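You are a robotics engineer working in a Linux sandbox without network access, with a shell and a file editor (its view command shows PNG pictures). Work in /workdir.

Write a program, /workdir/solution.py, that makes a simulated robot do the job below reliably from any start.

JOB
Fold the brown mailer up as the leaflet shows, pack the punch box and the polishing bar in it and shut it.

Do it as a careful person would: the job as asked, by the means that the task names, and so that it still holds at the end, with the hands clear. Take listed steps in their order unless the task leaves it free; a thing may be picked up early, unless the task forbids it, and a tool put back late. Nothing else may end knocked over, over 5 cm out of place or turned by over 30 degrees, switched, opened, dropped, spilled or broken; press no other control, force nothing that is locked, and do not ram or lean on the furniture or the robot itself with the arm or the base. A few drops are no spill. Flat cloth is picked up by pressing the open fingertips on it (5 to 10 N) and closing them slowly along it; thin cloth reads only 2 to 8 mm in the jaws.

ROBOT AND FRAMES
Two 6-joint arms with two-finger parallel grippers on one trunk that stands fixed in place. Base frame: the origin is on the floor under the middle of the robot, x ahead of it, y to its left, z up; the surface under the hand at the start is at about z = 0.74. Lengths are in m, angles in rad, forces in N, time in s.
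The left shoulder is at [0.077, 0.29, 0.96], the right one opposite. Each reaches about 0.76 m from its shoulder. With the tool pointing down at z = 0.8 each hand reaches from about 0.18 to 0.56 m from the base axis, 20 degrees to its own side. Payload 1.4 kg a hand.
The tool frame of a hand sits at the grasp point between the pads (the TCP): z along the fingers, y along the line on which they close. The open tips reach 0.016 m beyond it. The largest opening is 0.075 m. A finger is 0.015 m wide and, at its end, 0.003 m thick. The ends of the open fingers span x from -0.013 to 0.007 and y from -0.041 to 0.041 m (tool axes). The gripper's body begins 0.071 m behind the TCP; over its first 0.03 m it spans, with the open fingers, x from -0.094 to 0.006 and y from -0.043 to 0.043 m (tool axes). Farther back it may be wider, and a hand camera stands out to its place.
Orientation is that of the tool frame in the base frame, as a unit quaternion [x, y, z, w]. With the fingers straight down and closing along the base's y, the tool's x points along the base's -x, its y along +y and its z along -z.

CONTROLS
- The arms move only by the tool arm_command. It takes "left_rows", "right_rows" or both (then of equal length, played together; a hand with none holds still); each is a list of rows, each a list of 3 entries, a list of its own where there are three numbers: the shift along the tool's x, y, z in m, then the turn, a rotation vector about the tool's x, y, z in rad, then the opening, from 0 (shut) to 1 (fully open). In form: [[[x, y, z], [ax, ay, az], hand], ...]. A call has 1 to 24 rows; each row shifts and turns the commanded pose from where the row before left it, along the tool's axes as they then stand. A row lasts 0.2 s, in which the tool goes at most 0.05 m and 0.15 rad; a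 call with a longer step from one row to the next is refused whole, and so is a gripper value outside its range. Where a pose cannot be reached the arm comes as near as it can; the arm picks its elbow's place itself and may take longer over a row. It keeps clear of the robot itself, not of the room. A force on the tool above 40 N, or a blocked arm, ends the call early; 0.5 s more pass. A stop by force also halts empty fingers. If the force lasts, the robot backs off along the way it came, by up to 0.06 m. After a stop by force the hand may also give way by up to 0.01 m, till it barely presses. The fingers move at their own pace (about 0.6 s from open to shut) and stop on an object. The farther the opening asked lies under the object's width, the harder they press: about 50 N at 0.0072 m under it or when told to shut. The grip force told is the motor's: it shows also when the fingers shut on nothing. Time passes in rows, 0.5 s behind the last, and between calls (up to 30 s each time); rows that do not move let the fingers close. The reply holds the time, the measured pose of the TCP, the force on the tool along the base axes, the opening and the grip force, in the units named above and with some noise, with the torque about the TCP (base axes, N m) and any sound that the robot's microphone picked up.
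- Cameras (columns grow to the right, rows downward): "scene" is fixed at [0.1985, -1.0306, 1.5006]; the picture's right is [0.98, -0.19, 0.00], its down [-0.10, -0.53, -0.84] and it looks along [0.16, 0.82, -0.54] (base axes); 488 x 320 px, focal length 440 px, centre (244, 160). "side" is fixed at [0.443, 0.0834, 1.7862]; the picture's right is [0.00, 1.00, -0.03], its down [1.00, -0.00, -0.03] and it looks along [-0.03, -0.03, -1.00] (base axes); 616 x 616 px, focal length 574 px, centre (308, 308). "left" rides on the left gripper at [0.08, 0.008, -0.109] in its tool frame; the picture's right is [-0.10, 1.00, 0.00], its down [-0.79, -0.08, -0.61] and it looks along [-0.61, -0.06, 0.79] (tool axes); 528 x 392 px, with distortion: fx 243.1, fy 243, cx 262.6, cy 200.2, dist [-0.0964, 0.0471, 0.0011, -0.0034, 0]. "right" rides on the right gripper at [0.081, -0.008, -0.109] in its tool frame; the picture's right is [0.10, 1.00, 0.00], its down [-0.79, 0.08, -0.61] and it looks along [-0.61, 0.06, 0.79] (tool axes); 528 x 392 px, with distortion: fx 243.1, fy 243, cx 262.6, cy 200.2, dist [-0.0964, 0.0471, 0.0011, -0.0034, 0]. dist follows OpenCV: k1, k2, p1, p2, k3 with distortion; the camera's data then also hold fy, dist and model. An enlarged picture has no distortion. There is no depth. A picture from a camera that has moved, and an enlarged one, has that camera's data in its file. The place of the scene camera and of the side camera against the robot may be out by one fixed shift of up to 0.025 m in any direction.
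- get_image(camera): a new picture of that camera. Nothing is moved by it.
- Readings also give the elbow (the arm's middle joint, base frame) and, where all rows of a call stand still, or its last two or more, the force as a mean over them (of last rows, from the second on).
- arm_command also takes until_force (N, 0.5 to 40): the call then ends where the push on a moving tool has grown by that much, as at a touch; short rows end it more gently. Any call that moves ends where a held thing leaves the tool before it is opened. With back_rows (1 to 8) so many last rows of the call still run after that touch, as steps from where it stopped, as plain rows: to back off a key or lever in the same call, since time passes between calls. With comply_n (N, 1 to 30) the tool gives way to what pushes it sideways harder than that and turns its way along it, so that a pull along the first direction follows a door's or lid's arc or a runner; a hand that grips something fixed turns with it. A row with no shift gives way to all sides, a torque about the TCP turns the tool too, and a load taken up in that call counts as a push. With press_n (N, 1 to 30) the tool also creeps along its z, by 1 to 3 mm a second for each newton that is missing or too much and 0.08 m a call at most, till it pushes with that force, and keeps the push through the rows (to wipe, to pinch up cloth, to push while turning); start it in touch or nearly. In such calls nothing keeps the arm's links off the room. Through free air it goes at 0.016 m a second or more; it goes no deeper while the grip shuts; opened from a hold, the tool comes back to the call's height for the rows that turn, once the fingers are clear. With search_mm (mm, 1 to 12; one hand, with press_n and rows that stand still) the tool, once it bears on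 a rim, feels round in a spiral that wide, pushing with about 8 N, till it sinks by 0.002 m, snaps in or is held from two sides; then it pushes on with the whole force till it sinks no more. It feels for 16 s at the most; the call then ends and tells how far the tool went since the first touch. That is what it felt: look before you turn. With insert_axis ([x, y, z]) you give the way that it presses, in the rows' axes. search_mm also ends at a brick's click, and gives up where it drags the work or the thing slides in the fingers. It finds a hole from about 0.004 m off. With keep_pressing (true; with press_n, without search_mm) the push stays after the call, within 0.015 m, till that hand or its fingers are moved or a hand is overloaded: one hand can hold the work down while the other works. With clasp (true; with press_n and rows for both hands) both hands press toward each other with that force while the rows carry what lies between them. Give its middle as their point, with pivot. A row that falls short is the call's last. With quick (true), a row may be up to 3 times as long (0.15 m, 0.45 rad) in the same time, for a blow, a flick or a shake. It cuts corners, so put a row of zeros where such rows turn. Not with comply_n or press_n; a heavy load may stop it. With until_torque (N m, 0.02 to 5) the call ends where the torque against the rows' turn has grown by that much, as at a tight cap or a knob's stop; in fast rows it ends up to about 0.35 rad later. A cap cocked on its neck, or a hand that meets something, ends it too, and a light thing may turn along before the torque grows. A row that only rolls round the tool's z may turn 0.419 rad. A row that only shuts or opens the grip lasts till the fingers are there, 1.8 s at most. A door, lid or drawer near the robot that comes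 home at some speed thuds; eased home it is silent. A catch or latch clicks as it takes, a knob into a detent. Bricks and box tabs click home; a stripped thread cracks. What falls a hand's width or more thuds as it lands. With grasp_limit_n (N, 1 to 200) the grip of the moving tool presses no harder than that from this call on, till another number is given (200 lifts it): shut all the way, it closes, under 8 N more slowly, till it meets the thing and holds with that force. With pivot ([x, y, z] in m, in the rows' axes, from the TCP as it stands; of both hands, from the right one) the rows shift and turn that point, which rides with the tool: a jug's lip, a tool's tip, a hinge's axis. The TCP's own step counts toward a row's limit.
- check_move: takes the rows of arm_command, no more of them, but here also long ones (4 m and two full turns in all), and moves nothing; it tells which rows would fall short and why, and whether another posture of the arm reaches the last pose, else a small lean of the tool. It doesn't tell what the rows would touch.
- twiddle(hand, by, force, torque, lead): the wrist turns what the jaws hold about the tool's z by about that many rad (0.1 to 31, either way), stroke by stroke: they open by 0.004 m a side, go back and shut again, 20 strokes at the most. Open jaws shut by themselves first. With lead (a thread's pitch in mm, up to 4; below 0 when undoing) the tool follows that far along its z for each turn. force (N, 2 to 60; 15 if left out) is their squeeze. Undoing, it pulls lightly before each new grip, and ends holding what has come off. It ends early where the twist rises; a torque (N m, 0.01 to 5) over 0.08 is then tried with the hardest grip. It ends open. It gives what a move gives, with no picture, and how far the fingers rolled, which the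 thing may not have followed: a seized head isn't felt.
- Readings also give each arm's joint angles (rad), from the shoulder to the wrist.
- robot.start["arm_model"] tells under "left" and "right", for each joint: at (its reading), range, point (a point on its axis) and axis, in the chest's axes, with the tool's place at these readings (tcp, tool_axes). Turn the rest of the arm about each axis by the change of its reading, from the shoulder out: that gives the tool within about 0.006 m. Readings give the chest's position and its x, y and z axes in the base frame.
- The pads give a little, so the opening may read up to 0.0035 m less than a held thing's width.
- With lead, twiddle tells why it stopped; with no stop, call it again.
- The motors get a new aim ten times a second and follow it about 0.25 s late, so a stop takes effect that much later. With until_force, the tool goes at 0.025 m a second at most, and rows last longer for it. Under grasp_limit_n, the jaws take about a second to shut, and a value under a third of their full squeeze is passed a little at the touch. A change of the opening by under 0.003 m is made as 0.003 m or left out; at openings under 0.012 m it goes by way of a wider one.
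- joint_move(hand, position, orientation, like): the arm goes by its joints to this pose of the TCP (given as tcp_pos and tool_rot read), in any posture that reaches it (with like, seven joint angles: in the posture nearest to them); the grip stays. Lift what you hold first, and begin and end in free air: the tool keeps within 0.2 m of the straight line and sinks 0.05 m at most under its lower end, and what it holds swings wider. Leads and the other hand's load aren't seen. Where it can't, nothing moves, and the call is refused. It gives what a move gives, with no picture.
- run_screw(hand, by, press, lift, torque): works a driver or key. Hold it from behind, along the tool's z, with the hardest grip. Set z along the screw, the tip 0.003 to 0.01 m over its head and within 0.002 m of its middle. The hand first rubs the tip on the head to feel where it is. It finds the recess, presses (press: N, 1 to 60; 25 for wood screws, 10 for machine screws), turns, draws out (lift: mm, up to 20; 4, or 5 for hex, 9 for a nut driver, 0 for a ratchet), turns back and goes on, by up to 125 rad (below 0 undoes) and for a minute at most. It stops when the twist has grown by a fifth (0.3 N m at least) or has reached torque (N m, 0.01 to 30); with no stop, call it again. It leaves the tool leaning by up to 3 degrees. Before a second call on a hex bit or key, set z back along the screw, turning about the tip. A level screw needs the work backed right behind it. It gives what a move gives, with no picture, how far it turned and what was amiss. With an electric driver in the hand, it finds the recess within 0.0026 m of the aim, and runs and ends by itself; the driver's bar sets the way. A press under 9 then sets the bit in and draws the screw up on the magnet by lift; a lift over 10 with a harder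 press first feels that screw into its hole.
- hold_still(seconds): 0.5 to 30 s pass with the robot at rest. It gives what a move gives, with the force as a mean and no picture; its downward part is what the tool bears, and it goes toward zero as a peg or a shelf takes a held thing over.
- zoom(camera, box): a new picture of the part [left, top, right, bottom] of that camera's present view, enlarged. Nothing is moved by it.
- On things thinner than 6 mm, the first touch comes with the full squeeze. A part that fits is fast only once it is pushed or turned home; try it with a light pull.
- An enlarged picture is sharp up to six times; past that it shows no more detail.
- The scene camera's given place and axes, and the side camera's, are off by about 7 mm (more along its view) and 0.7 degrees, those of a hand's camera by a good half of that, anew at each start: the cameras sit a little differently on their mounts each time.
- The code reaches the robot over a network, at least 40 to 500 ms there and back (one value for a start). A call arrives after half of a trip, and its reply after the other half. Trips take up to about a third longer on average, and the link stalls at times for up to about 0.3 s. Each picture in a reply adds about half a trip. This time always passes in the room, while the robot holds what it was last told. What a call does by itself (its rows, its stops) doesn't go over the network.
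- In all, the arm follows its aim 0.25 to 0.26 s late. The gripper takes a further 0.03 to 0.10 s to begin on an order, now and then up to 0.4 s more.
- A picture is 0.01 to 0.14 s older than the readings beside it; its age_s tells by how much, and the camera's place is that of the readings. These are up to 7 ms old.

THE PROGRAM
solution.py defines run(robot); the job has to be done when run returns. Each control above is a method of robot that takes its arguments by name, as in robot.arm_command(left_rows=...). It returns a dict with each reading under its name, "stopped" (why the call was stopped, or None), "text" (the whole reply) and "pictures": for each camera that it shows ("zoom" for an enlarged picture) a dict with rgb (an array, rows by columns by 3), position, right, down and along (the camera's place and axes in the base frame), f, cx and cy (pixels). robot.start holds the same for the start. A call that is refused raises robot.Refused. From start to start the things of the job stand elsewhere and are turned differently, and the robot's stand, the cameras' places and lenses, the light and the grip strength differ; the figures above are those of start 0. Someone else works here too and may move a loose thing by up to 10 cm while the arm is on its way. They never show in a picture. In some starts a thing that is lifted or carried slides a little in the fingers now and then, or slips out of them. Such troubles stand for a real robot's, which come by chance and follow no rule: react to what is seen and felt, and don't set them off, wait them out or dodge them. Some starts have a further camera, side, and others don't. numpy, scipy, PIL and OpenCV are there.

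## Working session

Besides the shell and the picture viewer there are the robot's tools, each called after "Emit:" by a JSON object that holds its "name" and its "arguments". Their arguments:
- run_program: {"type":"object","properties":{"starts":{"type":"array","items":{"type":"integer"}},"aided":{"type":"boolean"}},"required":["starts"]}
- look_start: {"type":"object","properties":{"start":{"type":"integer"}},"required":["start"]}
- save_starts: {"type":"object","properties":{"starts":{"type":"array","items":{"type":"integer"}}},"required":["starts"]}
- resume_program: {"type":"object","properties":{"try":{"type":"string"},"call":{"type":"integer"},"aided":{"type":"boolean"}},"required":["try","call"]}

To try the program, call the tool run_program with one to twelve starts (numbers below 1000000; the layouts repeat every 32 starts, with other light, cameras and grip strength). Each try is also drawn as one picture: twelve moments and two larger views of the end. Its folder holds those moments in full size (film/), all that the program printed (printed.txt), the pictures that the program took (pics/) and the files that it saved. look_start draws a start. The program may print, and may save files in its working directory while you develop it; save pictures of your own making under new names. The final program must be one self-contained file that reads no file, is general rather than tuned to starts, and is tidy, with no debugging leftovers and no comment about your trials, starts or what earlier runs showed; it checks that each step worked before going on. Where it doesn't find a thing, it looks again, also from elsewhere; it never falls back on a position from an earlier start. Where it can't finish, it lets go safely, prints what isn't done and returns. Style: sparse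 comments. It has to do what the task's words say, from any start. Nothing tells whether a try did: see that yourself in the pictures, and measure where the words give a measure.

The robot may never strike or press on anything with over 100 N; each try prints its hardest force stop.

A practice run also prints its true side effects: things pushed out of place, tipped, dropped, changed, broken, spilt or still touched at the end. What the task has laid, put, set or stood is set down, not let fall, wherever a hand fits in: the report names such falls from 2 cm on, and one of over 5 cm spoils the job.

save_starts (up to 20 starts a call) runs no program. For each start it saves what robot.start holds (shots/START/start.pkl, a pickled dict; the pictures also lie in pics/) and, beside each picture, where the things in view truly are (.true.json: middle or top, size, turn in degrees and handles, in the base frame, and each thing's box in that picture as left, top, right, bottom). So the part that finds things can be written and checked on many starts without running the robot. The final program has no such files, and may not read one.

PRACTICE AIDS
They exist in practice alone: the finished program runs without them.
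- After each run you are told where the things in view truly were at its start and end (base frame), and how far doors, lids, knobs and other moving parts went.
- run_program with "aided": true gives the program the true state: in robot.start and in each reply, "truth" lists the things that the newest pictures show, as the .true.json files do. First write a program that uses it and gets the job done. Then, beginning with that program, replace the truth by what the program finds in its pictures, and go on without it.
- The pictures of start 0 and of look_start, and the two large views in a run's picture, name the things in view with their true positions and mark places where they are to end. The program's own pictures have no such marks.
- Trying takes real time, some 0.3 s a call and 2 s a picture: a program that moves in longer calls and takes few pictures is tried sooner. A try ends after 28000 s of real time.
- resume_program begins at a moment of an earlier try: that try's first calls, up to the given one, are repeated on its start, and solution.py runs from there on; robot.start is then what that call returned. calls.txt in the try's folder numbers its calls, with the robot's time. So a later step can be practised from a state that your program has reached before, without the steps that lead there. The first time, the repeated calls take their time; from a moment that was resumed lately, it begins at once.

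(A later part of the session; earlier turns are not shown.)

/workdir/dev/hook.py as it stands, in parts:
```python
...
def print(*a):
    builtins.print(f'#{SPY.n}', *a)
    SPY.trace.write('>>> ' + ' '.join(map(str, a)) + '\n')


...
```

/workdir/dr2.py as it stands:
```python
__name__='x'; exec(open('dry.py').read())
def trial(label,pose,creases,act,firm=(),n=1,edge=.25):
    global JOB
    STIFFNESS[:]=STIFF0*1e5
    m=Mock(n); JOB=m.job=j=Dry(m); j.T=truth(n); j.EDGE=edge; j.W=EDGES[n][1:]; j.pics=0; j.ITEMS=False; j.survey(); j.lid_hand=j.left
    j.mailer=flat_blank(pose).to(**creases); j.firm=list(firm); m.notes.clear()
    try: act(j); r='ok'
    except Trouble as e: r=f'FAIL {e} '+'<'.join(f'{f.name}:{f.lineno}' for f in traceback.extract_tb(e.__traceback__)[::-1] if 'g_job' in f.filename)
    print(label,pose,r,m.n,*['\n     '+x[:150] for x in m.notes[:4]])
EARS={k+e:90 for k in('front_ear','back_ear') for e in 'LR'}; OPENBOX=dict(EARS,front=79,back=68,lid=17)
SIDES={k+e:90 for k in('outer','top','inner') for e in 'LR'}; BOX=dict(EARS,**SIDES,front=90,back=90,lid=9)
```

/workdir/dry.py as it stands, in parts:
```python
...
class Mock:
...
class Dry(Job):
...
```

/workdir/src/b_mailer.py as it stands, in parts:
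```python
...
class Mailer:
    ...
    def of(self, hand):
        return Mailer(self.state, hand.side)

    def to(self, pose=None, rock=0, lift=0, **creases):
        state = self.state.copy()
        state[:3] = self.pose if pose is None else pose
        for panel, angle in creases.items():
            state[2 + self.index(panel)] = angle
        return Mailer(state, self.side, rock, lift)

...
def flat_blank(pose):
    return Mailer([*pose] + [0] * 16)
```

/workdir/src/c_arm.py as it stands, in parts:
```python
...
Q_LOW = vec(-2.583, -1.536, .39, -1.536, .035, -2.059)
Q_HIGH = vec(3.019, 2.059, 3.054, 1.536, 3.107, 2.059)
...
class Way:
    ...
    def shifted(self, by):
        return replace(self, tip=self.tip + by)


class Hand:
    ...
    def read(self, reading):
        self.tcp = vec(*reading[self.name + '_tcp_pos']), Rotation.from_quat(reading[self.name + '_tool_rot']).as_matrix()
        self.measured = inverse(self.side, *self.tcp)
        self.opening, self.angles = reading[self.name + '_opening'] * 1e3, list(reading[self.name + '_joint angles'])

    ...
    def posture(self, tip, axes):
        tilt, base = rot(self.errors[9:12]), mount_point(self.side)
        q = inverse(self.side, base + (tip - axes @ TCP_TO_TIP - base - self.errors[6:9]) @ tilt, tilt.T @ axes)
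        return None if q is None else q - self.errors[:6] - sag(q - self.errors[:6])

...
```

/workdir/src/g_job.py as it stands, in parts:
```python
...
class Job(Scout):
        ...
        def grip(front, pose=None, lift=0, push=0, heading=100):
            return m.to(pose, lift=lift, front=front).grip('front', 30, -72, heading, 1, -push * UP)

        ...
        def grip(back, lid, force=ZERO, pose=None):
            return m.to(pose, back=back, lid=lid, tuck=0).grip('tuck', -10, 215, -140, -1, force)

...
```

```bash
cd /workdir; sed -n 292,342p src/g_job.py; cat dev/hook.py; cat /tmp/a.py /tmp/b.py 2>/dev/null
```

```text
        other.withdraw(.06, 22)
        self.go()
        self.mailer = m.to(leave, front=80)

    def fold_back(self):
        """One hand takes the tuck flap and swings the back wall over, then turns the front toward the robot."""
        hand, other = self.lid_hand, self.other(self.lid_hand)
        self.fetch(self.stations()[2])
        m = self.mailer.of(hand)
        self.press(other, m.of(other).at(130, 0, 0), other.aim(80, 55, 60), -11 * UP)

        def grip(back, lid, force=ZERO, pose=None):
            return m.to(pose, back=back, lid=lid, tuck=0).grip('tuck', -10, 215, -140, -1, force)

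        way = Way(m.at(-10, 215, 0, 'tuck'), grip(max(30, m['back'] + m['lid']), 0).axes)
        self.pinch(hand, way, 45, m.dir(.03, .052, 0, 'tuck'))
        steps = zip((18, 25, 35, 45, 55, 65, 75, 85, 95, 105, 115, 122), (14, 16, 18, 18, 18, 18, 16, 16, 14, 14, 12, 12))
        hand.line(*[grip(back, lid, m.to(back=back).dir(0, 0, 1.8, 'back')) for back, lid in steps if back > m['back']])
        hand.line(Way(force=m.dir(0, -1, -3.5)))
        self.go()
        self.mailer = m.to(back=115, lid=12)
        other.withdraw(.05)
        self.retire(other)
        hand.line(*[grip(back, lid, m.dir(0, -.5, -4.5)) for back, lid in ((128, 10), (134, 8), (140, 6), (144, 4))])
        self.wait(7)
        hand.line(*[grip(back, 12, UP * (82 - back) / 16) for back in (130, 115, 100, 90, 84)])
        self.go()
        hand.line(*[grip(84, 12, pose=m.toward(self.home(), k)) for k in np.arange(1, 10) / 9], step=.015)
        self.settle(hand)
        hand.withdraw(.06, 30)
        self.go()
        self.mailer = m.to(self.home(), back=77, lid=17)

    # Ears and side walls

    def open_ears(self, hand):
        return [ear for ear in ('front_ear', 'back_ear') if self.angle(hand, ear) < 78]

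    def fold_ears(self, hand):
        """The other hand steadies the front wall while this one pushes the ears on its side well over."""
        other = self.other(hand)
        self.fetch(self.home())
        steady = self.mailer.of(other)

        def grip(front, push, pose=None):
            return steady.to(pose, front=front).grip('front', 38, -80, 122, 1, -push * UP)

        way = grip(steady['front'], 0)
        self.pinch(other, way, 30, -.05 * way.axes[:, 2])
        pose = steady.pose if steady.near(self.home(), .015, 6) else self.home()
        other.line(*[grip(85, 1, steady.toward(pose, k)) for k in np.linspace(0, 1, 5)], grip(85, 7, pose), step=.015)


# ================================================================ development hook
import base64, pickle, traceback, time, builtins
np.set_printoptions(precision=1, suppress=True, linewidth=250)
LONG = {'front': 'front wall', 'back': 'back wall', 'lid': 'lid', 'tuck': 'tuck flap'}
MID = {'front': (0, -76.8), 'back': (0, 77.2), 'lid': (0, 152.4), 'tuck': (0, 224)}
for n_, w_, s_ in (('L', 'left', -1), ('R', 'right', 1)):
    for k_, v_, m_ in (('front_ear', 'front ear', (95.5, -75.5)), ('back_ear', 'back ear', (95.5, 75.5)), ('outer', 'outer wall', (108, 0)),
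                       ('top', 'wall top', (140.8, 0)), ('inner', 'inner wall', (172.9, 0)), ('wing', 'lid wing', (88.3, 152.3))):
        LONG[k_ + n_] = w_ + ' ' + v_
        MID[k_ + n_] = (s_ * m_[0], m_[1])
LONG = {k: 'brown mailer ' + v for k, v in LONG.items()}
SHORT = {k: k.replace('front_ear', 'fe').replace('back_ear', 'be').replace('outer', 'o').replace('inner', 'i').replace('top', 't').replace('wing', 'w') for k in NAMES}


def true_state(T, fresh=None):
    m = T['brown mailer']
    creases = [T[LONG[k]]['now'] if LONG[k] in T else 0 for k in NAMES[1:]]
    M = Mailer([0, 0, 0, *creases])
    names = [k for k in NAMES[1:] if LONG[k] in (fresh or T)]
    src = np.array([[0, 0]] + [M.at(*MID[k], 0, k)[:2] for k in names])
    dst = np.array([m['centre'][:2]] + [T[LONG[k]]['centre'][:2] for k in names])
    w = np.array([2.] + [1 if abs(M.axes[M.index(k)][2, 2]) > .99 else .3 for k in names])[:, None]
    x = least_squares(lambda x: np.r_[((src @ about(UP, x[2])[:2, :2].T + x[:2] - dst) * w).ravel(), .0015 * (x[2] - m['yaw'])], [*m['centre'][:2], m['yaw']]).x
    return np.r_[x, creases]


def short(state, ref=None, tol=1.5):
    s = f'{state[0] * 1e3:.0f},{state[1] * 1e3:.0f},{state[2]:.1f}'
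    return s + ''.join(f' {SHORT[k]}={v:.0f}' for i, (k, v) in enumerate(zip(NAMES[1:], state[3:])) if abs(v - (0 if ref is None else ref[3 + i])) > tol)


class Spy:
    def __init__(s, robot):
        s.robot, s.start, s.n, s.T, s.fresh, s.job = robot, robot.start, 0, {}, {}, None
        s.trace, s.last, s.frame, s.t = open('trace.txt', 'w'), np.zeros(19), (ZERO, ZERO), 0
        s.items, s.Refused = {}, robot.Refused
        s.see(robot.start)

    def see(s, r):
        s.t = r.get('time', s.t)
        if r.get('truth'):
            s.fresh = {t['name']: t for t in r['truth']}
            s.T.update(s.fresh)

    def cal(s, pose):
        a, b = s.frame
        turn = b[2] - a[2]
        return vec(*(b[:2] + about(UP, turn)[:2, :2] @ (vec(*pose[:2]) - a[:2])), wrap(pose[2] + turn))

    def state(s):
        if 'brown mailer' not in s.T:
            return None
        st = true_state(s.T, s.fresh)
        st[:3] = s.cal(st[:3])
        return st

    def tilt(s):
        g = lambda ks, sg: next((f"{np.degrees(np.arcsin(s.fresh[LONG[k]]['axis'][2] * e)):.0f}" for k, e in zip(ks, sg) if LONG[k] in s.fresh), '?')
        return f" tilt{s.T['brown mailer']['tilt']}(u{g(('back', 'front', 'lid', 'tuck'), (1, -1, 1, 1))},v{g(('outerL', 'outerR', 'innerL', 'innerR'), (1, -1, 1, -1))})"

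    def __getattr__(s, name):
        def call(**a):
            r = getattr(s.robot, name)(**a)
            s.n += 1
            s.see(r)
            w = '<'.join(f'{f.name}:{f.lineno - OFFSET if f.lineno > OFFSET else ""}' for f in traceback.extract_stack()[::-1]
                         if f.filename == traceback.extract_stack()[-1].filename and f.name not in ('call', 'go', 'achieve', 'work', 'run', '<lambda>', '<listcomp>', '<module>', 'picture', 'glance', 'act'))
            x = f'#{s.n} {s.t:.0f}s {w}'
            LOG['wall'].append((s.n, name, s.t, time.time(), time.process_time()))
            if name in ('arm_command', 'hold_still', 'joint_move'):
                st = s.state()
                if st is not None:
                    t = s.T['brown mailer']
                    x += ' | ' + short(st, s.last) + (s.tilt() if t['tilt'] else '')
                    s.last = np.where(np.abs(st - s.last) > 1.5, st, s.last)
                    for k in ITEM_HALF:
                        if k in s.T and np.abs((p := vec(*vec(*s.T[k]['centre']) * 1e3, s.T[k]['yaw'], s.T[k].get('tilt', 0))) - s.items.get(k, 0)).max() > 2.5:
                            s.items[k] = p
                            x += f' {k[:3]}(' + ','.join(f'{e:.0f}' for e in p) + ')'
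                M = Mailer(st) if st is not None else s.job.mailer
                for h in s.job.hands:
                    if h.name + '_rows' in a or h.way.force.any():
                        q = inverse(h.side, vec(*r[h.name + '_tcp_pos']), Rotation.from_quat(r[h.name + '_tool_rot']).as_matrix())
                        tip = h.tool(q)[0]
                        R, o = (M.axes[0], M.origins[0]) if M else (np.eye(3), ZERO)
                        ints = lambda v: ','.join(f'{e:.0f}' for e in v)
                        x += f' |{h.name[0]} {ints((tip - o) @ R * 1e3)} e{ints((tip - h.way.tip) @ R * 1e3)} F{ints(vec(*r[h.name + "_contact_force"]) @ R)} o{r[h.name + "_opening"] * 1e3:.{int(.006 < r[h.name + "_opening"] < .012)}f}' + (f'/{r[h.name + "_finger_force"]:.0f}N' if .006 < r[h.name + "_opening"] < .012 else '')
                if w.startswith(('seat', 'lock')) and st is not None:
                    M = M.of(next(h for h in s.job.hands if h is not s.job.holder))
                    tab = (M.at(204.4, 0, 0, 'inner') - M.origins[0]) @ M.axes[0] * 1e3
                    x += f" tab{abs(tab[0]):.2f},{tab[2]:.2f} o{M['outer']:.1f} t{M['top']:.1f} b{M['back']:.1f}"
                x += ''.join(f' {k}={r[k]}' for k in r if k in ('stopped', 'heard') and r[k] or 'out of reach' in k)
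            else:
                x += ' ' + a.get('camera', '')
            s.trace.write(x + '\n')
            s.trace.flush()
            return r
        return call


def print(*a):
    builtins.print(f'#{SPY.n}', *a)
    SPY.trace.write('>>> ' + ' '.join(map(str, a)) + '\n')


def plain(o):
    if isinstance(o, Way):
        return ('Way', {k: plain(v) for k, v in vars(o).items()})
    if isinstance(o, Mailer):
        return ('Mailer', (o.state, o.side))
    if isinstance(o, Hand):
        return ('Hand', o.name)
    if isinstance(o, View):
        return ('View', {k: v for k, v in vars(o).items() if k not in ('rgb', 'ridges', 'card', 'depth')})
    if isinstance(o, dict):
        return ('dict', [(plain(k), plain(v)) for k, v in o.items()])
    if isinstance(o, (list, tuple)):
        return (type(o).__name__, [plain(v) for v in o])
    return ('is', o)


def rich(p, job):
    kind, v = p
    if kind == 'Way':
        return Way(**{k: rich(e, job) for k, e in v.items()})
    if kind == 'Mailer':
        return Mailer(*v)
    if kind == 'Hand':
        return getattr(job, v)
    if kind == 'View':
        o = View.__new__(View)
        vars(o).update(v)
        return o
    if kind == 'dict':
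        return {rich(k, job): rich(e, job) for k, e in v}
    if kind in ('list', 'tuple'):
        return dict(list=list, tuple=tuple)[kind](rich(e, job) for e in v)
    return v


real_track = track
LOG = dict(looks=[], states=[], views=[], wall=[])


def track(views, mailer, worked, *more):
    truth = SPY.state()
    entry = dict(n=SPY.n, calls=[v.call for v in views], prior=mailer.state, side=mailer.side, worked=list(worked), truth=truth, more=more,
                 T=dict(SPY.T), fresh=list(SPY.fresh), frame=SPY.frame)
    LOG['looks'].append(entry)
    t0 = time.process_time()
    found, share = real_track(views, mailer, worked, *more)
    entry['found'] = found.state
    note = f' share {share:.2f}'
    if truth is not None:
        d = found.state - truth
        d[2] = wrap(d[2])
        for k in more[0]:
            d[2 + NAMES.index(k)] = 0
        note += ' ERR ' + short(d, tol=3.5)
    x = f'look {short(found.state, mailer.state, 2.5) if found else None}{note} ({time.process_time() - t0:.1f}s)'
    odd = share < .65 or truth is not None and (norm(d[:2]) > .003 or abs(d[2]) > 1.5 or np.abs(d[3:]).max() > 6)
    print(x) if CFG.get('looks', 0) or odd else SPY.trace.write(x + '\n')
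    return found, share


class Dev(Job):
    def picture(s, camera, points=None):
        v = Job.picture(s, camera, points)
        v.call = SPY.n
        LOG['views'].append(dict(plain(v)[1], grey=s.greys.get(camera, np.full(3, 128, 'f4')), q=[h.measured for h in s.hands]))
        return v

    def survey(s):
        Job.survey(s)
        x = ''
        if SPY.T:
            SPY.fresh = SPY.T
            SPY.frame = true_state(SPY.T)[:3], s.mailer.pose.copy()
            x = f' true {short(SPY.frame[0])}' + ''.join(f' {k[:3]} err {(p - SPY.cal((*SPY.T[k]["centre"][:2], SPY.T[k]["yaw"]))) * (1e3, 1e3, 1)}' for k, p in s.items.items() if k in SPY.T)
        print(f'survey {short(s.mailer.state)} edge {s.edge:.3f} widths', *[f'{w:.3f}' for w in s.widths.values()], s.fixed, x)

    def stages(s):
        return list(Job.stages(s))

    def achieve(s, goal, *a):
        k = s.count = s.count + 1
        if k < CFG.get('first', 0):
            return True
        if k >= CFG.get('last', 99):
            raise KeyboardInterrupt
        skip = ('robot', 'random', 'hands', 'left', 'right', 'views', 'count')
        LOG['states'].append(dict(stage=k, n=SPY.n, frame=SPY.frame, T=dict(SPY.T), hands=[plain(dict(vars(h))) for h in s.hands],
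                                  job=plain({k: v for k, v in vars(s).items() if k not in skip})))
        tries = iter(range(CFG.get('tries', 9)))

        def act():
            if next(tries, None) is None:
                raise KeyboardInterrupt
            a[0]()

        ok = Job.achieve(s, goal, act, *a[1:])
        print(f'{SPY.t:.0f}s stage {k} {goal}:', 'ok' if ok else 'FAILED')
        return ok


def run(robot):
    global SPY
    SPY = Spy(robot)
    if 'resume' in CFG:
        state = pickle.loads(base64.b64decode(CFG['resume']))
        SPY.start = dict(robot.start, pictures={})
        SPY.n, SPY.frame, SPY.T, CFG['first'] = state['n'], state['frame'], {**state['T'], **SPY.T} if CFG.get('aided', 1) else {}, state['stage']
    job = SPY.job = Dev(SPY)
    job.count = -1
    if 'resume' in CFG:
        vars(job).update(rich(state['job'], job))
        for h, d in zip(job.hands, state['hands']):
            vars(h).update(rich(d, job))
    if CFG.get('noside'):
        job.lenses.pop('side', None)
        job.fixed = [c for c in job.fixed if c != 'side']
    try:
        job.work()
    except KeyboardInterrupt:
        pass
    except Exception:
        print(traceback.format_exc()[-900:])
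    finally:
        pickle.dump(LOG, open('log.pkl', 'wb'))
exec(open('dr2.py').read())
for o in 50,13:
    trial('R again',(.435,0,-88),dict(OPENBOX,outerR=o,topR=43,innerR=65),lambda j:j.fold_side(j.right))
    trial('L again',(.435,0,-92),dict(BOX,outerL=o,topL=43,innerL=65),lambda j:j.fold_side(j.left),SIDES)
for p in (.41,0,-83),(.45,0,-83),(.43,.02,-95),(.43,-.02,-78),(.46,0,-90),(.40,0,-90):
    trial('tuck',p,dict(BOX,wingR=90),lambda j:(setattr(j,'offer_lid',lambda:0),j.fold_tuck()),SIDES)
    trial('wing+shut',p,dict(BOX,wingR=90,tuck=72),lambda j:j.shut(),SIDES)
trial('wingR+shut',(.43,0,-86),dict(BOX,wingR=70,wingL=90,tuck=72),lambda j:j.shut(),SIDES)
trial('shut45',(.42,0,-86),dict(BOX,wingR=90,wingL=90,tuck=80,lid=47),lambda j:j.shut(),SIDES)
trial('shut75',(.42,0,-86),dict(BOX,wingR=90,wingL=90,tuck=95,lid=75),lambda j:j.shut(),SIDES)
exec(open('dr2.py').read())
for p in (.34,.1,-82),(.31,.075,-39),(.53,0,-90),(.44,.1,-120),(.34,0,-90),(.5,-.09,-60),(.3,-.05,-140):
    trial('fetch',p,dict(BOX,wingR=90,wingL=90,tuck=80),lambda j:(j.fetch(j.home()),print(j.mailer.pose)),SIDES)
for p in (.34,.1,-82),(.53,0,-90):
    trial('fetch open',p,dict(front=79,back=77,lid=17),lambda j:(j.fetch(j.home()),print(j.mailer.pose)))
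for p in (.33,.1,-27),(.5,0,-27),(.4,-.06,-10):
    trial('fetch front',p,dict(front=79,lid=17),lambda j:(j.fetch(j.stations()[2]),print(j.mailer.pose)))
```

```bash
cd /workdir; cat src/d_vision.py; cat tr.py
```

```text
# ---------------------------------------------------------------- seeing

CELL = .004
PLAN = np.stack([*np.meshgrid(np.arange(0, .9, CELL), np.arange(-.62, .62, CELL), indexing='ij')], -1)
PLAN = np.dstack([PLAN, np.full(PLAN.shape[:2], TABLE)])


class View:
    """A picture with its camera. doubt tells how far that camera may be out (m, rad)."""

    def __init__(self, picture):
        self.rgb = picture['rgb'].astype('f4')
        self.size = vec(*self.rgb.shape[1::-1])
        self.eye = vec(*picture['position'])
        self.axes = Rotation.from_matrix(np.stack([picture[key] for key in ('right', 'down', 'along')], 1)).as_matrix()
        self.focal = vec(picture['f'], picture.get('fy', picture['f']))
        self.centre = vec(picture['cx'], picture['cy']) - .5
        self.distortion = picture.get('dist', np.zeros(5))
        self.doubt, self.balls = (0, 0), np.zeros((0, 4))
        self.twist, self.agreed, self.counted = np.zeros(6), 0, 0

    def blind(self, balls):
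        """Notes the balls of the arms that can stand in this camera's way, slightly grown."""
        balls = np.c_[(balls[:, :3] - self.eye) @ self.axes, balls[:, 3] + .004]
        self.balls = balls[norm(balls[:, :3]) > balls[:, 3] + .035]

    def pixel(self, local):
        k1, k2, p1, p2, _ = self.distortion
        x, y = (local[..., k] / np.maximum(local[..., 2], 1e-3) for k in (0, 1))
        r = np.minimum(x * x + y * y, 4)
        gain = 1 + k1 * r + k2 * r * r
        return self.centre + self.focal * np.stack([x * gain + 2 * p1 * x * y + p2 * (r + 2 * x * x),
                                                    y * gain + p1 * (r + 2 * y * y) + 2 * p2 * x * y], -1)

    def project(self, points):
        return self.pixel((points - self.eye) @ self.axes)

    def shows(self, points):
        local = (points.reshape(-1, 3) - self.eye) @ self.axes
        pixels = self.pixel(local)
        shown = ((pixels > 2) & (pixels < self.size - 3)).all(1)
        shown[shown] = ~shaded(ZERO, local[shown], self.balls)
        return shown.reshape(points.shape[:-1])

    def nudge(self, twist):
        self.eye, self.axes, self.twist = self.eye + twist[:3], rot(twist[3:]) @ self.axes, self.twist + twist

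    def table_colour(self, points):
        """The colour at those of the table's points that are least brown, or None if too few are in view."""
        colours = sample(self.rgb, self.project(points[None]))[0][self.shows(points)]
        colours = colours[colours.min(1) > 25]
        if len(colours) < 40:
            return None
        warmth = colours[:, 0] / colours[:, 2]
        return np.median(colours[warmth <= np.percentile(warmth, 30) * 1.05], 0)

    def balance(self, table):
        """Scales the colours so that the table is grey 1; the card then stands out as red less blue."""
        self.rgb, self.glare = self.rgb / table, 255 / table.max()
        red, blue = self.rgb[..., 0], self.rgb[..., 2]
        self.card = np.clip(((red - blue) / np.minimum(red + blue + .15, 2.6) - .13) / .08, -1, 1)
        light = cv2.GaussianBlur(np.log(self.rgb.mean(2) + .08), (0, 0), .8)
        self.ridges = cv2.GaussianBlur(np.minimum(np.hypot(*np.gradient(light)) / .08, 1.5), (0, 0), 1.2)


def sample(image, pixels):
    if not pixels.size:
        return np.zeros(pixels.shape[:2] + image.shape[2:])
    pixels = np.clip(pixels, -9, 9999).astype('f4')
    return cv2.remap(image, pixels[..., 0], pixels[..., 1], cv2.INTER_LINEAR, borderMode=cv2.BORDER_REPLICATE)


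def best_match(plan, template, step, middle, span):
    """Pose and score of a template's best fit to a plan of the table, within a span round a middle."""
    size = len(template)
    padded = cv2.copyMakeBorder(plan.astype('f4'), *[size // 2] * 4, cv2.BORDER_CONSTANT)
    allowed = (np.abs(PLAN[..., :2] - middle) < span).all(-1).astype('u1')
    matches = []
    for yaw in range(-180, 180, step):
        turned = cv2.warpAffine(template.astype('f4'), cv2.getRotationMatrix2D((size // 2,) * 2, yaw, 1), (size, size))
        _, score, _, (column, row) = cv2.minMaxLoc(cv2.matchTemplate(padded, turned, cv2.TM_CCORR), allowed)
        matches.append((vec(*PLAN[row, column, :2], yaw), score))
    return max(matches, key=lambda match: match[1])


def find_blank(views):
    """Rough pose of the flat blank and how well it fits (1 at best)."""
    shape = np.zeros((135, 135), 'u1')
    for outline in OUTLINE:
        cv2.fillPoly(shape, [np.round((outline[:, ::-1] / CELL + 67) * 16).astype('i4')], 1, shift=4)
    ring = cv2.dilate(shape, cv2.getStructuringElement(cv2.MORPH_ELLIPSE, (19, 19))) - shape
    shown = [view.shows(PLAN) for view in views]
    card = sum(sample(view.card, view.project(PLAN)) * part for view, part in zip(views, shown)) / np.maximum(sum(shown), 1)
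    return best_match(card, (shape / shape.sum() - ring / ring.sum()) / 2, 5, (.45, 0), (.25, .36))


ITEM_HALF = {'punch box': vec(.0525, .018, .0085), 'polishing bar': vec(.0475, .018, .0085)}


def item_box(name, pose):
    return about(UP, pose[2]), vec(*pose[:2], TABLE + ITEM_HALF[name][2]), ITEM_HALF[name]


def coloured(name, points):
    """Which points of an item are blue or green rather than under its white label."""
    if name == 'punch box':
        return (points[..., 1] > .007) | (points[..., 2] < ITEM_HALF[name][2])
    return np.abs(points[..., 0]) > .0275


def tint_of(view, name):
    channel = 2 if name == 'punch box' else 1
    tint = (view.rgb[..., channel] - np.delete(view.rgb, channel, 2).max(2)) / (view.rgb[..., channel] + .15)
    return np.clip((tint - .15) / .1, -1, 1)


def shown_inside(view, mailer):
    """Those points of a level grid inside the folded mailer that are in view."""
    points = np.array([mailer.at(w, v, 25) for w in range(-60, 61, 6) for v in range(-39, 40, 6)])
    return points[view.shows(points) & ~mailer.hides(view.eye, points)]


def tinted_area(view, name, mailer):
    points = shown_inside(view, mailer)
    return len(points) and (sample(tint_of(view, name), view.project(points[None])) > 0).sum() * .006 ** 2


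def find_item(view, name, middle, span):
    """Pose of an item on the table, and how well it fits (1 at best)."""
    half, tint = ITEM_HALF[name], tint_of(view, name)
    lighter = np.clip((view.glare - 1) / 2, .02, .15)
    white = cv2.dilate(np.clip((view.rgb.min(2) - 1) / lighter - 1, -1, 1), np.ones((3, 3)))
    looks = np.dstack([tint, np.minimum(-tint, (white + .4) / 1.4)]).astype('f4')

    def weights(points, counted):
        kinds = np.stack([coloured(name, points), ~coloured(name, points)], -1) * counted[..., None]
        return kinds / kinds.reshape(-1, 2).sum(0) / 2

    cells = np.dstack([*np.mgrid[-15:16, -15:16] * CELL, np.full((31, 31), half[2])])
    top = PLAN + UP * 2 * half[2]
    plan = sample(looks, view.project(top)) * view.shows(top)[..., None]
    first, _ = best_match(plan, weights(cells, (np.abs(cells) <= half).all(-1)), 15, middle, span)

    grid = np.stack(np.meshgrid(*[np.linspace(-1, 1, n) for n in (53, 19, 7)]), -1).reshape(-1, 3)
    normals = np.trunc(grid)
    on_face = np.abs(normals).sum(1) == 1
    points, normals = grid[on_face] * half, normals[on_face]

    def misfit(x):
        axes, centre, _ = item_box(name, x * (.01, .01, 10))
        world = centre + points @ axes.T
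        facing = np.maximum((normals @ axes.T) @ unit(view.eye - centre), 0)
        seen = sample(looks, view.project(world[None]))[0] * view.shows(world)[:, None]
        return -(seen * weights(points, facing * ((normals[:, 2] > 0) | coloured(name, points)))).sum()

    starts = [(first + (0, 0, flip)) / (.01, .01, 10) for flip in (0, 180)]
    best = min((minimize(misfit, x, method='Nelder-Mead', options={'initial_simplex': x + np.eye(4, 3) - .25, 'xatol': .02,
                                                                    'fatol': .002}) for x in starts), key=lambda fit: fit.fun)
    return best.x * (.01, .01, 10), -best.fun


def shown_edges(view, mailer):
    """The edges in view: panel, place, directions across and along them, and whether more card lies beyond."""
    sharp = np.abs(np.r_[90, mailer.state[3:]])[EDGE_CREASE] > 35
    panel = EDGE_PANEL[sharp]
    axes = mailer.axes[panel]
    points = mailer.placed(panel, EDGE_POINT[sharp])
    out, normal = np.einsum('nij,nj->ni', axes, EDGE_OUT[sharp]), axes[:, :, 2]
    along, ray = np.cross(normal, out), unit(view.eye - points)
    across = np.cross(along, ray) * np.sign((ray * normal).sum(1))[:, None]
    keep = (norm(across) > .35) & view.shows(points)
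    keep[keep] = ~mailer.hides(view.eye, points[keep] - out[keep] * .002)
    panel, points, across, along, normal = (part[keep] for part in (panel, points, unit(across), along, normal))
    backed = np.isfinite(mailer.depths(view.eye, points + across * .0035).max(0, initial=-np.inf))
    rim = normal * (np.sign((normal * across).sum(1)) * HALF_CARD * ~backed)[:, None]
    return panel, points + rim, across, along, backed


def edge_profiles(view, edges, offsets):
    """How much like an edge the picture looks at offsets across each edge point, from 0 to 1."""
    _, points, across, along, backed = edges
    lines = points[:, None] + across[:, None] * offsets[..., None]
    pixels = [view.project(lines + along[:, None] * k) for k in (-.0012, .0012)]
    card, ridges = (sum(sample(image, part) for part in pixels) / 2 for image in (view.card, view.ridges))
    fall = (card[:, :-4] + card[:, 1:-3] - card[:, 3:-1] - card[:, 4:]) / 4
    return np.where(backed[:, None], ridges[:, 2:-2] * .6, np.maximum(fall, ridges[:, 2:-2] * card[:, 4:] * .45)), card


def measure_edges(view, edges, reach):
    """For each edge point: the offset at which the picture shows it (m), its contrast and the noise of the offset."""
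    grain = norm(view.eye - edges[1]) / view.focal[0]
    step = np.maximum(reach / 10, grain / 2)
    profiles, _ = edge_profiles(view, edges, step[:, None] * np.arange(-13, 14))
    rows = np.arange(len(step))
    peak = 1 + np.argmax((profiles * np.exp(-.5 * (np.arange(-11, 12) / 8) ** 2))[:, 1:-1], 1)
    before, top, after = (profiles[rows, peak + k] for k in (-1, 0, 1))
    fine = np.clip((after - before) / np.maximum(2 * (2 * top - before - after), 1e-6), -.5, .5)
    return (peak - 11 + fine) * step, top, np.hypot(np.maximum(reach / 5, grain * .6), .001 * edges[4])


def fit_edges(views, mailer, doubt, reaches):
    """Fits the mailer, within the doubt of each of its numbers, and the cameras to the edges in the pictures."""
    scale = np.r_[doubt, np.ravel([np.repeat(view.doubt, 3) for view in views])]
    first, moved = mailer.state, np.r_[np.zeros(19), np.ravel([view.twist for view in views]) / scale[19:]]
    for reach in reaches:
        pivots = mailer.placed(slice(None), HINGE_POINT)
        spins = np.einsum('nij,nj->ni', mailer.axes, np.vstack([UP, HINGE_AXIS[1:]])) * np.radians(1)
        blocks = []
        for k, view in enumerate(views):
            panel, points, across, *_ = edges = shown_edges(view, mailer)
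            offset, contrast, noise = measure_edges(view, edges, reach)
            slope = np.zeros((len(panel), len(scale)))
            slope[:, :2] = across[:, :2]
            slope[:, 2:19] = (np.cross(spins, points[:, None] - pivots) * across[:, None]).sum(-1) * CARRIED.T[panel]
            slope[:, 19 + 6 * k:25 + 6 * k] = -np.hstack([across, np.cross(points - view.eye, across)])
            blocks.append((slope / noise[:, None], offset / noise, contrast > .25, np.full(len(panel), k)))
        slope, offset, found, source = (np.concatenate(part) for part in zip(*blocks))
        scaled, change = slope * scale, np.zeros(len(scale))
        for width in (3, 2, 1.5, 1, 1):
            weight = .3 * found / (1 + ((offset - scaled @ change) / width) ** 2) ** 2
            change = np.linalg.solve(np.eye(len(scale)) + (scaled.T * weight) @ scaled, scaled.T @ (weight * offset) - moved)
        moved += change
        mailer = Mailer(first + (moved * scale)[:19], mailer.side)
        for k, view in enumerate(views):
            view.nudge((change * scale)[19 + 6 * k:25 + 6 * k])
    placed = found & (np.abs(offset - scaled @ change) < 1.5)
    for k, view in enumerate(views):
        part = slope[:, 19 + 6 * k:25 + 6 * k]
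        view.information, view.agreed, view.counted = (part.T * weight) @ part, placed[source == k].sum(), (source == k).sum()
    return mailer


def evidence(views, mailer):
    """How well the views bear out a state of the mailer."""
    total = 0
    for view in views:
        profiles, card = edge_profiles(view, shown_edges(view, mailer), np.linspace(-.005, .005, 9)[None])
        total += (profiles @ (.1, .25, .3, .25, .1) + profiles.max(1) - .5 + .5 * np.minimum(card[:, 1], 0)).sum()
    return total


def search_pose(views, mailer):
    """The mailer moved, with its creases as they are, to where most of it falls on card in the views."""
    points = (mailer.placed(EDGE_PANEL, EDGE_POINT - EDGE_OUT * .005)[::7] - (*mailer.pose[:2], 0)) @ mailer.axes[0]
    votes = [np.pad(np.where((view.rgb.max(2) < .55) & (view.card < 0), 0, view.card)[1:-1, 1:-1], 1) for view in views]
    pose = mailer.pose
    for counts, steps in ((9, 9, 12), (.016, .016, 15)), ((3, 3, 3), (.005, .005, 4)):
        poses = pose + np.stack(np.meshgrid(*[np.arange(-n, n + 1) for n in counts]), -1).reshape(-1, 3) * steps
        world = points @ rot(np.radians(-poses[:, 2:]) * UP) + (poses * (1, 1, 0))[:, None]
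        score = sum(sample(vote, view.project(world)).mean(1) for view, vote in zip(views, votes)) / len(views)
        pose = poses[np.argmax(score - norm((poses - mailer.pose) * (.3, .3, .0006)))]
    return mailer.to(pose)


def scan_creases(views, mailer, worked):
    """Tries each worked crease at all angles; a side wall's three creases go together."""
    for name in worked:
        if name.startswith('outer'):
            options = [{name: outer, 'top' + name[-1]: bend, 'inner' + name[-1]: bend}
                       for outer in range(2, 91, 8) for bend in range(0, 91, 6)]
        elif name.startswith(('floor', 'top', 'inner')):
            continue
        else:
            options = [{name: angle} for angle in range(0, 115, 3)]
        best = max((mailer.to(**option) for option in options), key=partial(evidence, views))
        if evidence(views, best) > evidence(views, mailer) + 3:
            mailer = best
    return mailer


def track(views, mailer, worked, firm):
    """The mailer as the views show it, and the share of its edges that they bear out."""
    loose = ['front', 'back', 'lid', *worked]
    doubt, fits = np.r_[.01, .01, 5, [0 if name in firm else 6 if name in loose else 1.5 for name in NAMES[1:]]], []
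    for search in (False, True):
        found = search_pose(views, mailer) if search else mailer
        for _ in range(3):
            rough = fit_edges(views, found, doubt, (.012, .008, .005, .003, .003))
            found = scan_creases(views, rough, worked)
            if found is rough:
                break
        share = sum(view.agreed for view in views) / max(sum(view.counted for view in views), 200)
        fits.append((evidence(views, rough), share, rough))
        for view in views:
            view.nudge(-view.twist)
        if share > .7:
            break
    _, share, found = max(fits, key=lambda fit: fit[0])
    return found, share


def register(view, pose):
    """Finds where the camera of a view is, given the pose of the flat blank. Tells whether that worked."""
    blank = flat_blank(pose)
    _, points, out, *_ = shown_edges(view, blank)
    if len(points) < 70:
        return False
    sides = (np.stack([points - out * .007, points + out * .007]) - view.eye) @ view.axes
    distance = norm(blank.origins[0] - view.eye)
    shifts = np.arange(-8, 9) * .006 / distance
    turns = np.array(list(itertools.product(shifts, shifts, np.radians([-6, -3, 0, 3, 6]))))
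    inside, outside = (sample(view.card, view.pixel(side @ rot(turns))).mean(1) for side in sides)
    view.axes = view.axes @ rot(turns[np.argmax(inside - outside)])
    view.doubt, view.twist = (.015, .03), np.zeros(6)
    fit_edges([view], blank, np.zeros(19), (.016, .012, .008, .005, .003, .003))
    return view.agreed > max(70, .6 * view.counted)


def carried(eye, axes, start, end):
    turn = about(UP, end[2] - start[2])
    return vec(*end[:2], 0) + turn @ (eye - vec(*start[:2], 0)), turn @ axes


def fingertips(errors=np.zeros(18)):
    return [vec(*[(x, sign * (OPEN / 2 + y), z) for x, z, thick in ((7, 16, 2.6), (-4, 16, 2.6), (7, -8, 6), (-25, -8, 6))
                  for y in (0, thick)]) / 1e3 - errors[12:15] for sign in (-1, 1)]


def find_fingertips(hand, view):
    """Pixels of the two open fingertips in a hand's own picture; NaN where one does not stand out."""
    bright = cv2.resize(view.rgb.max(2), None, fx=4, fy=4, interpolation=cv2.INTER_LINEAR)
    place, turn = CAMERA_MOUNT[hand.side]
    found, kernel = [], np.ones((13, 13), 'u1')
    for corners in fingertips():
        pixels = view.pixel((corners - place) @ turn)
        u, v = np.round((pixels[0] + .5) * 4).astype(int)
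        shape = np.zeros((104, 120), 'u1')
        outline = np.round(((pixels + .5) * 4 - .5 - (u - 60, v - 24)) * 16).astype('i4')
        cv2.fillConvexPoly(shape, cv2.convexHull(outline), 1, shift=4)
        inner, outer = shape - cv2.erode(shape, kernel), cv2.dilate(shape, kernel) - shape
        window = bright[v - 124:v + 180, u - 160:u + 160]
        window = np.clip((window - np.percentile(window, 4) - .15) / .85, 0, 1).astype('f4')
        match = cv2.matchTemplate(window, (outer / outer.sum() - inner / inner.sum()).astype('f4'), cv2.TM_CCORR)
        _, score, _, at = cv2.minMaxLoc(match)
        found.append(pixels[0] + (vec(*at) - 100) / 4 if score > .4 else vec(np.nan, np.nan))
    return np.array(found)


ERROR_DOUBT = np.r_[np.radians([.6, .8, .8, 2.5, 1.8, 3]), .005, .003, .003, np.radians([.5, .7, .4]),
                    .005, .003, .005, np.radians([.4] * 3)]


def solve_errors(hands, shots, pose):
    """Arm errors and the blank's pose that explain registered hand views; also each view's misfit."""
    floor = np.diag(np.r_[[.0004] * 3, np.radians([.12] * 3)] ** 2)
    whiten = [np.linalg.inv(np.linalg.cholesky(np.linalg.inv(view.information + np.eye(6)) + floor)) for _, _, view in shots]
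    tips = [np.nanmedian([view.tips for owner, _, view in shots if owner is hand], 0) for hand in hands]

    def misfit(x):
        errors = dict(zip(hands, x[3:].reshape(2, 18) * ERROR_DOUBT))
        out = []
        for (hand, q, view), white in zip(shots, whiten):
            eye, axes = carried(*hand.camera(q, errors[hand]), pose + x[:3] * (.01, .01, 1), pose)
            out.append(white @ np.r_[eye - view.eye, rotvec(axes @ view.axes.T)])
        for hand, seen in zip(hands, tips):
            place, turn = CAMERA_MOUNT[hand.side]
            lens = next(view for owner, _, view in shots if owner is hand)
            local = (np.array(fingertips(errors[hand]))[:, 0] - place) @ rot(errors[hand][15:]) @ turn
            out.append(np.nan_to_num(lens.pixel(local) - seen).ravel() / .4)
        return np.concatenate(out + [x[3:] / 3, x[:3] / 10]) * np.r_[[1] * (6 * len(shots) + 8), [3] * 39]

    result = least_squares(misfit, np.zeros(39), loss='soft_l1', f_scale=2, xtol=1e-5, ftol=1e-6)
    misfits = np.sqrt((result.fun[:6 * len(shots)].reshape(-1, 6) ** 2).mean(1))
    return result.x[3:].reshape(2, 18) * ERROR_DOUBT, pose + result.x[:3] * (.01, .01, 1), misfits


def find_table_edge(views, mailer, way, span, across):
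    """Where the grey top ends along a direction, within a span: the line at which the views turn another colour."""
    steps = np.arange(*span, .002)
    points = steps[:, None, None] * way + np.arange(*across, .008)[:, None] * (1 - np.abs(way) - UP) + UP * TABLE
    bare = box_distance(points, mailer.boxes()) > .015
    total, count = np.zeros((2, len(steps) - 4))
    for view in views:
        colour, shown = sample(view.rgb, view.project(points)), view.shows(points) & bare
        unlike = np.minimum(np.ptp(colour, axis=-1) / colour.sum(-1).clip(.1) * 12, 1) + (colour.max(-1) < .5)
        both = shown[:-4] & shown[4:]
        total += ((unlike[4:] - unlike[:-4]) * both).sum(1)
        count += both.sum(1)
    change = total / (count + 30)
    return steps[4 + np.argmax(change >= min(.35, change.max() * .9))]


"""tr.py run from to [all]"""
import sys,re
run,a,b=sys.argv[1],int(sys.argv[2]),int(sys.argv[3]); n=0
for l in open(f'/workdir/runs/{run}/trace.txt'):
    l=l.rstrip(); m=re.match(r'#(\d+) (\d+)s (\S*) ?(.*)',l)
    if m:
        n=int(m[1])
        if not a<=n<=b or (m[4] in('left','right','scene','side') or m[3].startswith(('visit','retire')) and '=' not in m[4] and '(' not in m[4]) and len(sys.argv)<5: continue
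        w=[x for x in m[3].split('<') if not x.endswith(':')] or [m[3].split(':')[0]]
        print(n,'<'.join(w[:2]),m[4].replace('-0,','0,').replace(',-0 ',',0 ').replace('| ','',1).replace('; the commanded pose is now the measured one','')[:230])
    elif a<=n<=b: print(l[:150])
```

```bash
cd /workdir; cat > /tmp/c.py <<'E'
exec(open('dr2.py').read())
m0=Mock(1); j=Dry(m0); j.edge=.25; j.widths={j.left:.45,j.right:.45}
def room(h,w): 
    q=h.posture(w.tip,w.axes)
    if q is None: return -9,9
    r=np.minimum(q-Q_LOW,Q_HIGH-q); return r.min(),r.argmin()
h=j.right
for name,cre,v in (('tuck0',dict(BOX,lid=0,back=89,tuck=0),230),('tuck72 lid0',dict(BOX,lid=0,back=89,tuck=72),230),('tuck72 lid9',dict(BOX,lid=9,back=89,tuck=72),220)):
  for head in (-135,-150,-165):
    print(name,head)
    for yaw in (-100,-90,-83,-75,-65):
        row=[]
        for x,y in ((.40,0),(.43,0),(.46,0),(.49,0),(.43,.04),(.46,.04),(.43,-.04),(.46,-.04)):
            m=flat_blank((x,y,yaw)).to(**cre).of(h); w=m.grip('tuck',18,v,head,-1)
            a=room(h,w); b=room(h,w.shifted(-.06*w.axes[:,2]))
            row.append('%5.2f/%d %5.2f/%d'%(*a,*b))
        print(yaw,' | '.join(row))
E
python3 /tmp/c.py
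```

```text
tuck0 -135
-100  0.91/4  0.73/3 |  0.86/3  0.66/3 |  0.76/3  0.58/3 |  0.59/2  0.46/3 |  0.88/3  0.71/3 |  0.74/2  0.62/3 |  0.81/3  0.59/3 |  0.72/3  0.52/3
-90  0.73/3  0.50/3 |  0.63/3  0.41/3 |  0.50/3  0.27/3 |  0.11/2 -9.00/9 |  0.65/3  0.45/3 |  0.42/2  0.29/3 |  0.58/3  0.34/3 |  0.47/3  0.21/3
-83  0.56/3  0.32/3 |  0.44/3  0.18/3 |  0.23/2 -9.00/9 | -9.00/9 -9.00/9 |  0.45/3  0.20/3 | -9.00/9 -9.00/9 |  0.40/3  0.12/3 |  0.24/3 -9.00/9
-75  0.34/3  0.05/3 |  0.16/3 -9.00/9 | -9.00/9 -9.00/9 | -9.00/9 -9.00/9 | -0.08/2 -9.00/9 | -9.00/9 -9.00/9 |  0.15/3 -9.00/9 | -9.00/9 -9.00/9
-65 -0.01/3 -9.00/9 | -9.00/9 -9.00/9 | -9.00/9 -9.00/9 | -9.00/9 -9.00/9 | -9.00/9 -9.00/9 | -9.00/9 -9.00/9 | -9.00/9 -9.00/9 | -9.00/9 -9.00/9
tuck0 -150
-100  0.69/4  0.61/4 |  0.67/4  0.60/4 |  0.66/4  0.59/4 |  0.64/4  0.59/4 |  0.73/4  0.66/4 |  0.71/4  0.65/4 |  0.61/4  0.55/4 |  0.60/4  0.55/4
-90  0.58/4  0.53/4 |  0.57/4  0.52/4 |  0.56/4  0.52/4 |  0.55/4  0.43/3 |  0.61/4  0.56/4 |  0.60/4  0.55/4 |  0.53/4  0.50/4 |  0.52/4  0.41/3
-83  0.53/4  0.49/3 |  0.52/4  0.37/3 |  0.51/4  0.20/3 |  0.13/2 -9.00/9 |  0.55/4  0.51/3 |  0.52/2  0.34/3 |  0.50/4  0.20/3 |  0.41/3  0.03/3
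-75  0.48/3  0.12/3 |  0.31/3 -0.13/3 | -9.00/9 -9.00/9 | -9.00/9 -9.00/9 |  0.41/3 -0.01/3 | -9.00/9 -9.00/9 |  0.18/3 -0.29/3 | -9.00/9 -9.00/9
-65 -0.03/3 -9.00/9 | -9.00/9 -9.00/9 | -9.00/9 -9.00/9 | -9.00/9 -9.00/9 | -9.00/9 -9.00/9 | -9.00/9 -9.00/9 | -9.00/9 -9.00/9 | -9.00/9 -9.00/9
tuck0 -165
-100  0.49/4  0.37/4 |  0.48/4  0.36/4 |  0.46/4  0.36/4 |  0.45/4  0.35/4 |  0.56/4  0.45/4 |  0.53/4  0.43/4 |  0.40/4  0.29/4 |  0.39/4  0.29/4
-90  0.35/4  0.26/4 |  0.33/4  0.25/4 |  0.32/4  0.25/4 |  0.31/4  0.25/4 |  0.40/4  0.31/4 |  0.38/4  0.30/4 |  0.28/4  0.22/4 |  0.27/4  0.22/4
-83  0.27/4  0.22/4 |  0.26/4  0.22/4 |  0.25/4  0.22/4 |  0.25/4 -0.02/2 |  0.31/4  0.24/4 |  0.29/4  0.24/4 |  0.23/4  0.09/3 |  0.23/4 -0.09/3
-75  0.22/4 -0.05/3 |  0.22/4 -0.35/3 |  0.09/3 -9.00/9 | -9.00/9 -9.00/9 |  0.24/4  0.06/3 |  0.23/4 -9.00/9 |  0.04/3 -9.00/9 | -9.00/9 -9.00/9
-65 -0.36/3 -9.00/9 | -9.00/9 -9.00/9 | -9.00/9 -9.00/9 | -9.00/9 -9.00/9 | -9.00/9 -9.00/9 | -9.00/9 -9.00/9 | -9.00/9 -9.00/9 | -9.00/9 -9.00/9
tuck72 lid0 -135
-100  0.33/3  0.21/2 |  0.38/3  0.29/2 |  0.42/3  0.38/2 |  0.47/3  0.42/3 |  0.44/3  0.40/3 |  0.49/3  0.43/3 |  0.32/3  0.18/2 |  0.37/3  0.28/2
-90  0.32/3  0.18/2 |  0.37/3  0.28/2 |  0.43/3  0.38/2 |  0.49/3  0.44/3 |  0.43/3  0.38/2 |  0.48/3  0.42/3 |  0.33/3  0.20/2 |  0.39/3  0.31/2
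-83  0.34/3  0.21/2 |  0.40/3  0.31/2 |  0.46/3  0.42/2 |  0.52/3  0.49/3 |  0.44/3  0.40/2 |  0.49/3  0.45/3 |  0.37/3  0.24/2 |  0.44/3  0.36/2
-75  0.39/3  0.26/2 |  0.45/3  0.38/2 |  0.52/3  0.49/2 |  0.56/5  0.52/5 |  0.48/3  0.45/2 |  0.54/3  0.52/3 |  0.45/3  0.33/2 |  0.52/3  0.45/2
-65  0.50/3  0.39/2 |  0.49/5  0.41/5 |  0.47/5  0.39/5 |  0.46/5  0.38/5 |  0.53/5  0.48/5 |  0.51/5  0.46/5 |  0.43/5  0.31/5 |  0.41/5  0.29/5
tuck72 lid0 -150
-100  0.15/3  0.08/3 |  0.22/3  0.15/3 |  0.28/3  0.21/3 |  0.35/3  0.28/3 |  0.27/3  0.19/3 |  0.33/3  0.24/3 |  0.18/3  0.13/3 |  0.25/3  0.20/3
-90  0.20/3  0.17/3 |  0.28/3  0.24/3 |  0.35/3  0.31/3 |  0.42/3  0.39/3 |  0.31/3  0.25/3 |  0.38/3  0.32/3 |  0.26/3  0.27/3 |  0.34/3  0.34/3
-83  0.27/3  0.28/3 |  0.35/3  0.36/3 |  0.42/3  0.43/3 |  0.50/3  0.50/3 |  0.37/3  0.34/3 |  0.44/3  0.41/3 |  0.35/3  0.38/2 |  0.43/3  0.49/3
-75  0.38/3  0.41/2 |  0.46/3  0.45/4 |  0.54/5  0.43/4 |  0.52/5  0.42/4 |  0.46/3  0.48/3 |  0.54/3  0.52/5 |  0.49/5  0.33/4 |  0.47/4  0.32/4
-65  0.41/4  0.21/5 |  0.39/4  0.18/5 |  0.36/4  0.15/5 |  0.34/4  0.12/5 |  0.48/4  0.34/4 |  0.45/4  0.32/4 |  0.27/5 -0.17/5 |  0.24/5 -0.19/5
tuck72 lid0 -165
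-100  0.02/3 -0.07/3 |  0.10/3  0.03/3 |  0.18/3  0.12/3 |  0.26/3  0.20/3 |  0.14/3  0.04/3 |  0.22/3  0.13/3 |  0.08/3  0.04/3 |  0.16/3  0.13/3
-90  0.13/3  0.13/3 |  0.21/3  0.22/3 |  0.30/3  0.30/3 |  0.38/3  0.39/4 |  0.23/3  0.19/3 |  0.31/3  0.28/3 |  0.22/3  0.29/4 |  0.31/3  0.28/4
-83  0.23/3  0.28/4 |  0.33/3  0.26/4 |  0.40/4  0.25/4 |  0.38/4  0.24/4 |  0.32/3  0.34/3 |  0.41/3  0.35/4 |  0.31/4  0.14/4 |  0.29/4  0.14/4
-75  0.28/4  0.12/4 |  0.25/4  0.11/4 |  0.23/4  0.10/4 |  0.22/4  0.09/4 |  0.35/4  0.20/4 |  0.32/4  0.19/4 |  0.15/4 -0.70/5 |  0.14/4 -0.72/5
-65  0.09/4 -0.79/5 | -0.00/5 -0.72/5 | -0.13/5 -0.66/5 | -0.27/5 -0.62/5 |  0.16/4 -0.43/5 |  0.13/4 -0.60/5 | -0.97/5 -0.38/3 | -1.06/5 -0.52/3
tuck72 lid9 -135
-100 -0.00/3 -0.16/3 |  0.06/3 -0.09/3 |  0.12/3 -0.02/3 |  0.19/3  0.05/3 |  0.15/3  0.01/3 |  0.20/3  0.07/3 | -0.03/3 -0.20/3 |  0.04/3 -0.11/3
-90 -0.03/3 -0.21/3 |  0.04/3 -0.11/3 |  0.11/3 -0.03/3 |  0.19/3  0.05/3 |  0.12/3 -0.03/3 |  0.19/3  0.04/3 | -0.03/3 -0.19/3 |  0.05/3 -0.09/3
-83 -0.02/3 -0.18/3 |  0.06/3 -0.08/3 |  0.13/3  0.01/3 |  0.21/3  0.10/3 |  0.12/3 -0.02/3 |  0.19/3  0.06/3 | -0.00/3 -0.13/3 |  0.09/3 -0.02/3
-75  0.01/3 -0.10/3 |  0.10/3 -0.00/3 |  0.18/3  0.09/3 |  0.26/3  0.18/3 |  0.15/3  0.04/3 |  0.23/3  0.12/3 |  0.06/3 -0.01/3 |  0.15/3  0.09/3
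-65  0.10/3  0.06/3 |  0.19/3  0.16/3 |  0.28/3  0.25/3 |  0.36/3  0.34/3 |  0.22/3  0.16/3 |  0.30/3  0.25/3 |  0.18/3  0.21/3 |  0.27/3  0.30/3
tuck72 lid9 -150
-100 -0.13/3 -0.35/3 | -0.05/3 -0.23/3 |  0.03/3 -0.12/3 |  0.11/3 -0.03/3 |  0.03/3 -0.14/3 |  0.10/3 -0.06/3 | -0.12/3 -0.30/3 | -0.02/3 -0.18/3
-90 -0.09/3 -0.25/3 | -0.00/3 -0.13/3 |  0.08/3 -0.03/3 |  0.17/3  0.06/3 |  0.06/3 -0.08/3 |  0.14/3  0.01/3 | -0.05/3 -0.15/3 |  0.05/3 -0.04/3
-83 -0.04/3 -0.14/3 |  0.06/3 -0.03/3 |  0.14/3  0.07/3 |  0.23/3  0.16/3 |  0.10/3 -0.01/3 |  0.18/3  0.09/3 |  0.03/3 -0.01/3 |  0.12/3  0.09/3
-75  0.05/3  0.03/3 |  0.15/3  0.13/3 |  0.24/3  0.23/3 |  0.33/3  0.32/3 |  0.17/3  0.12/3 |  0.26/3  0.21/3 |  0.15/3  0.21/3 |  0.24/3  0.30/3
-65  0.22/3  0.23/4 |  0.32/3  0.22/4 |  0.35/4  0.21/4 |  0.33/4  0.20/4 |  0.31/3  0.33/4 |  0.40/3  0.31/4 |  0.27/4  0.02/5 |  0.25/4  0.00/5
tuck72 lid9 -165
-100 -0.18/3 -0.35/3 | -0.09/3 -0.22/3 |  0.01/3 -0.11/3 |  0.10/3 -0.01/3 | -0.02/3 -0.18/3 |  0.06/3 -0.08/3 | -0.13/3 -0.24/3 | -0.03/3 -0.12/3
-90 -0.09/3 -0.16/3 |  0.01/3 -0.05/3 |  0.10/3  0.05/3 |  0.19/3  0.15/3 |  0.05/3 -0.04/3 |  0.14/3  0.06/3 | -0.01/3 -0.01/3 |  0.09/3  0.09/3
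-83  0.00/3  0.01/3 |  0.10/3  0.11/3 |  0.20/3  0.21/3 |  0.29/3  0.24/4 |  0.13/3  0.08/3 |  0.21/3  0.18/3 |  0.11/3  0.14/4 |  0.21/3  0.13/4
-75  0.15/3  0.11/4 |  0.25/3  0.09/4 |  0.23/4  0.08/4 |  0.22/4  0.08/4 |  0.24/3  0.20/4 |  0.33/4  0.18/4 |  0.15/4 -0.73/5 |  0.13/4 -0.75/5
-65  0.08/4 -0.35/5 |  0.06/4 -0.27/5 |  0.04/4 -0.35/3 | -0.06/5 -0.57/3 |  0.15/4 -0.28/5 |  0.13/4 -0.52/5 | -0.94/5 -0.50/3 | -0.72/5 -0.63/3
```

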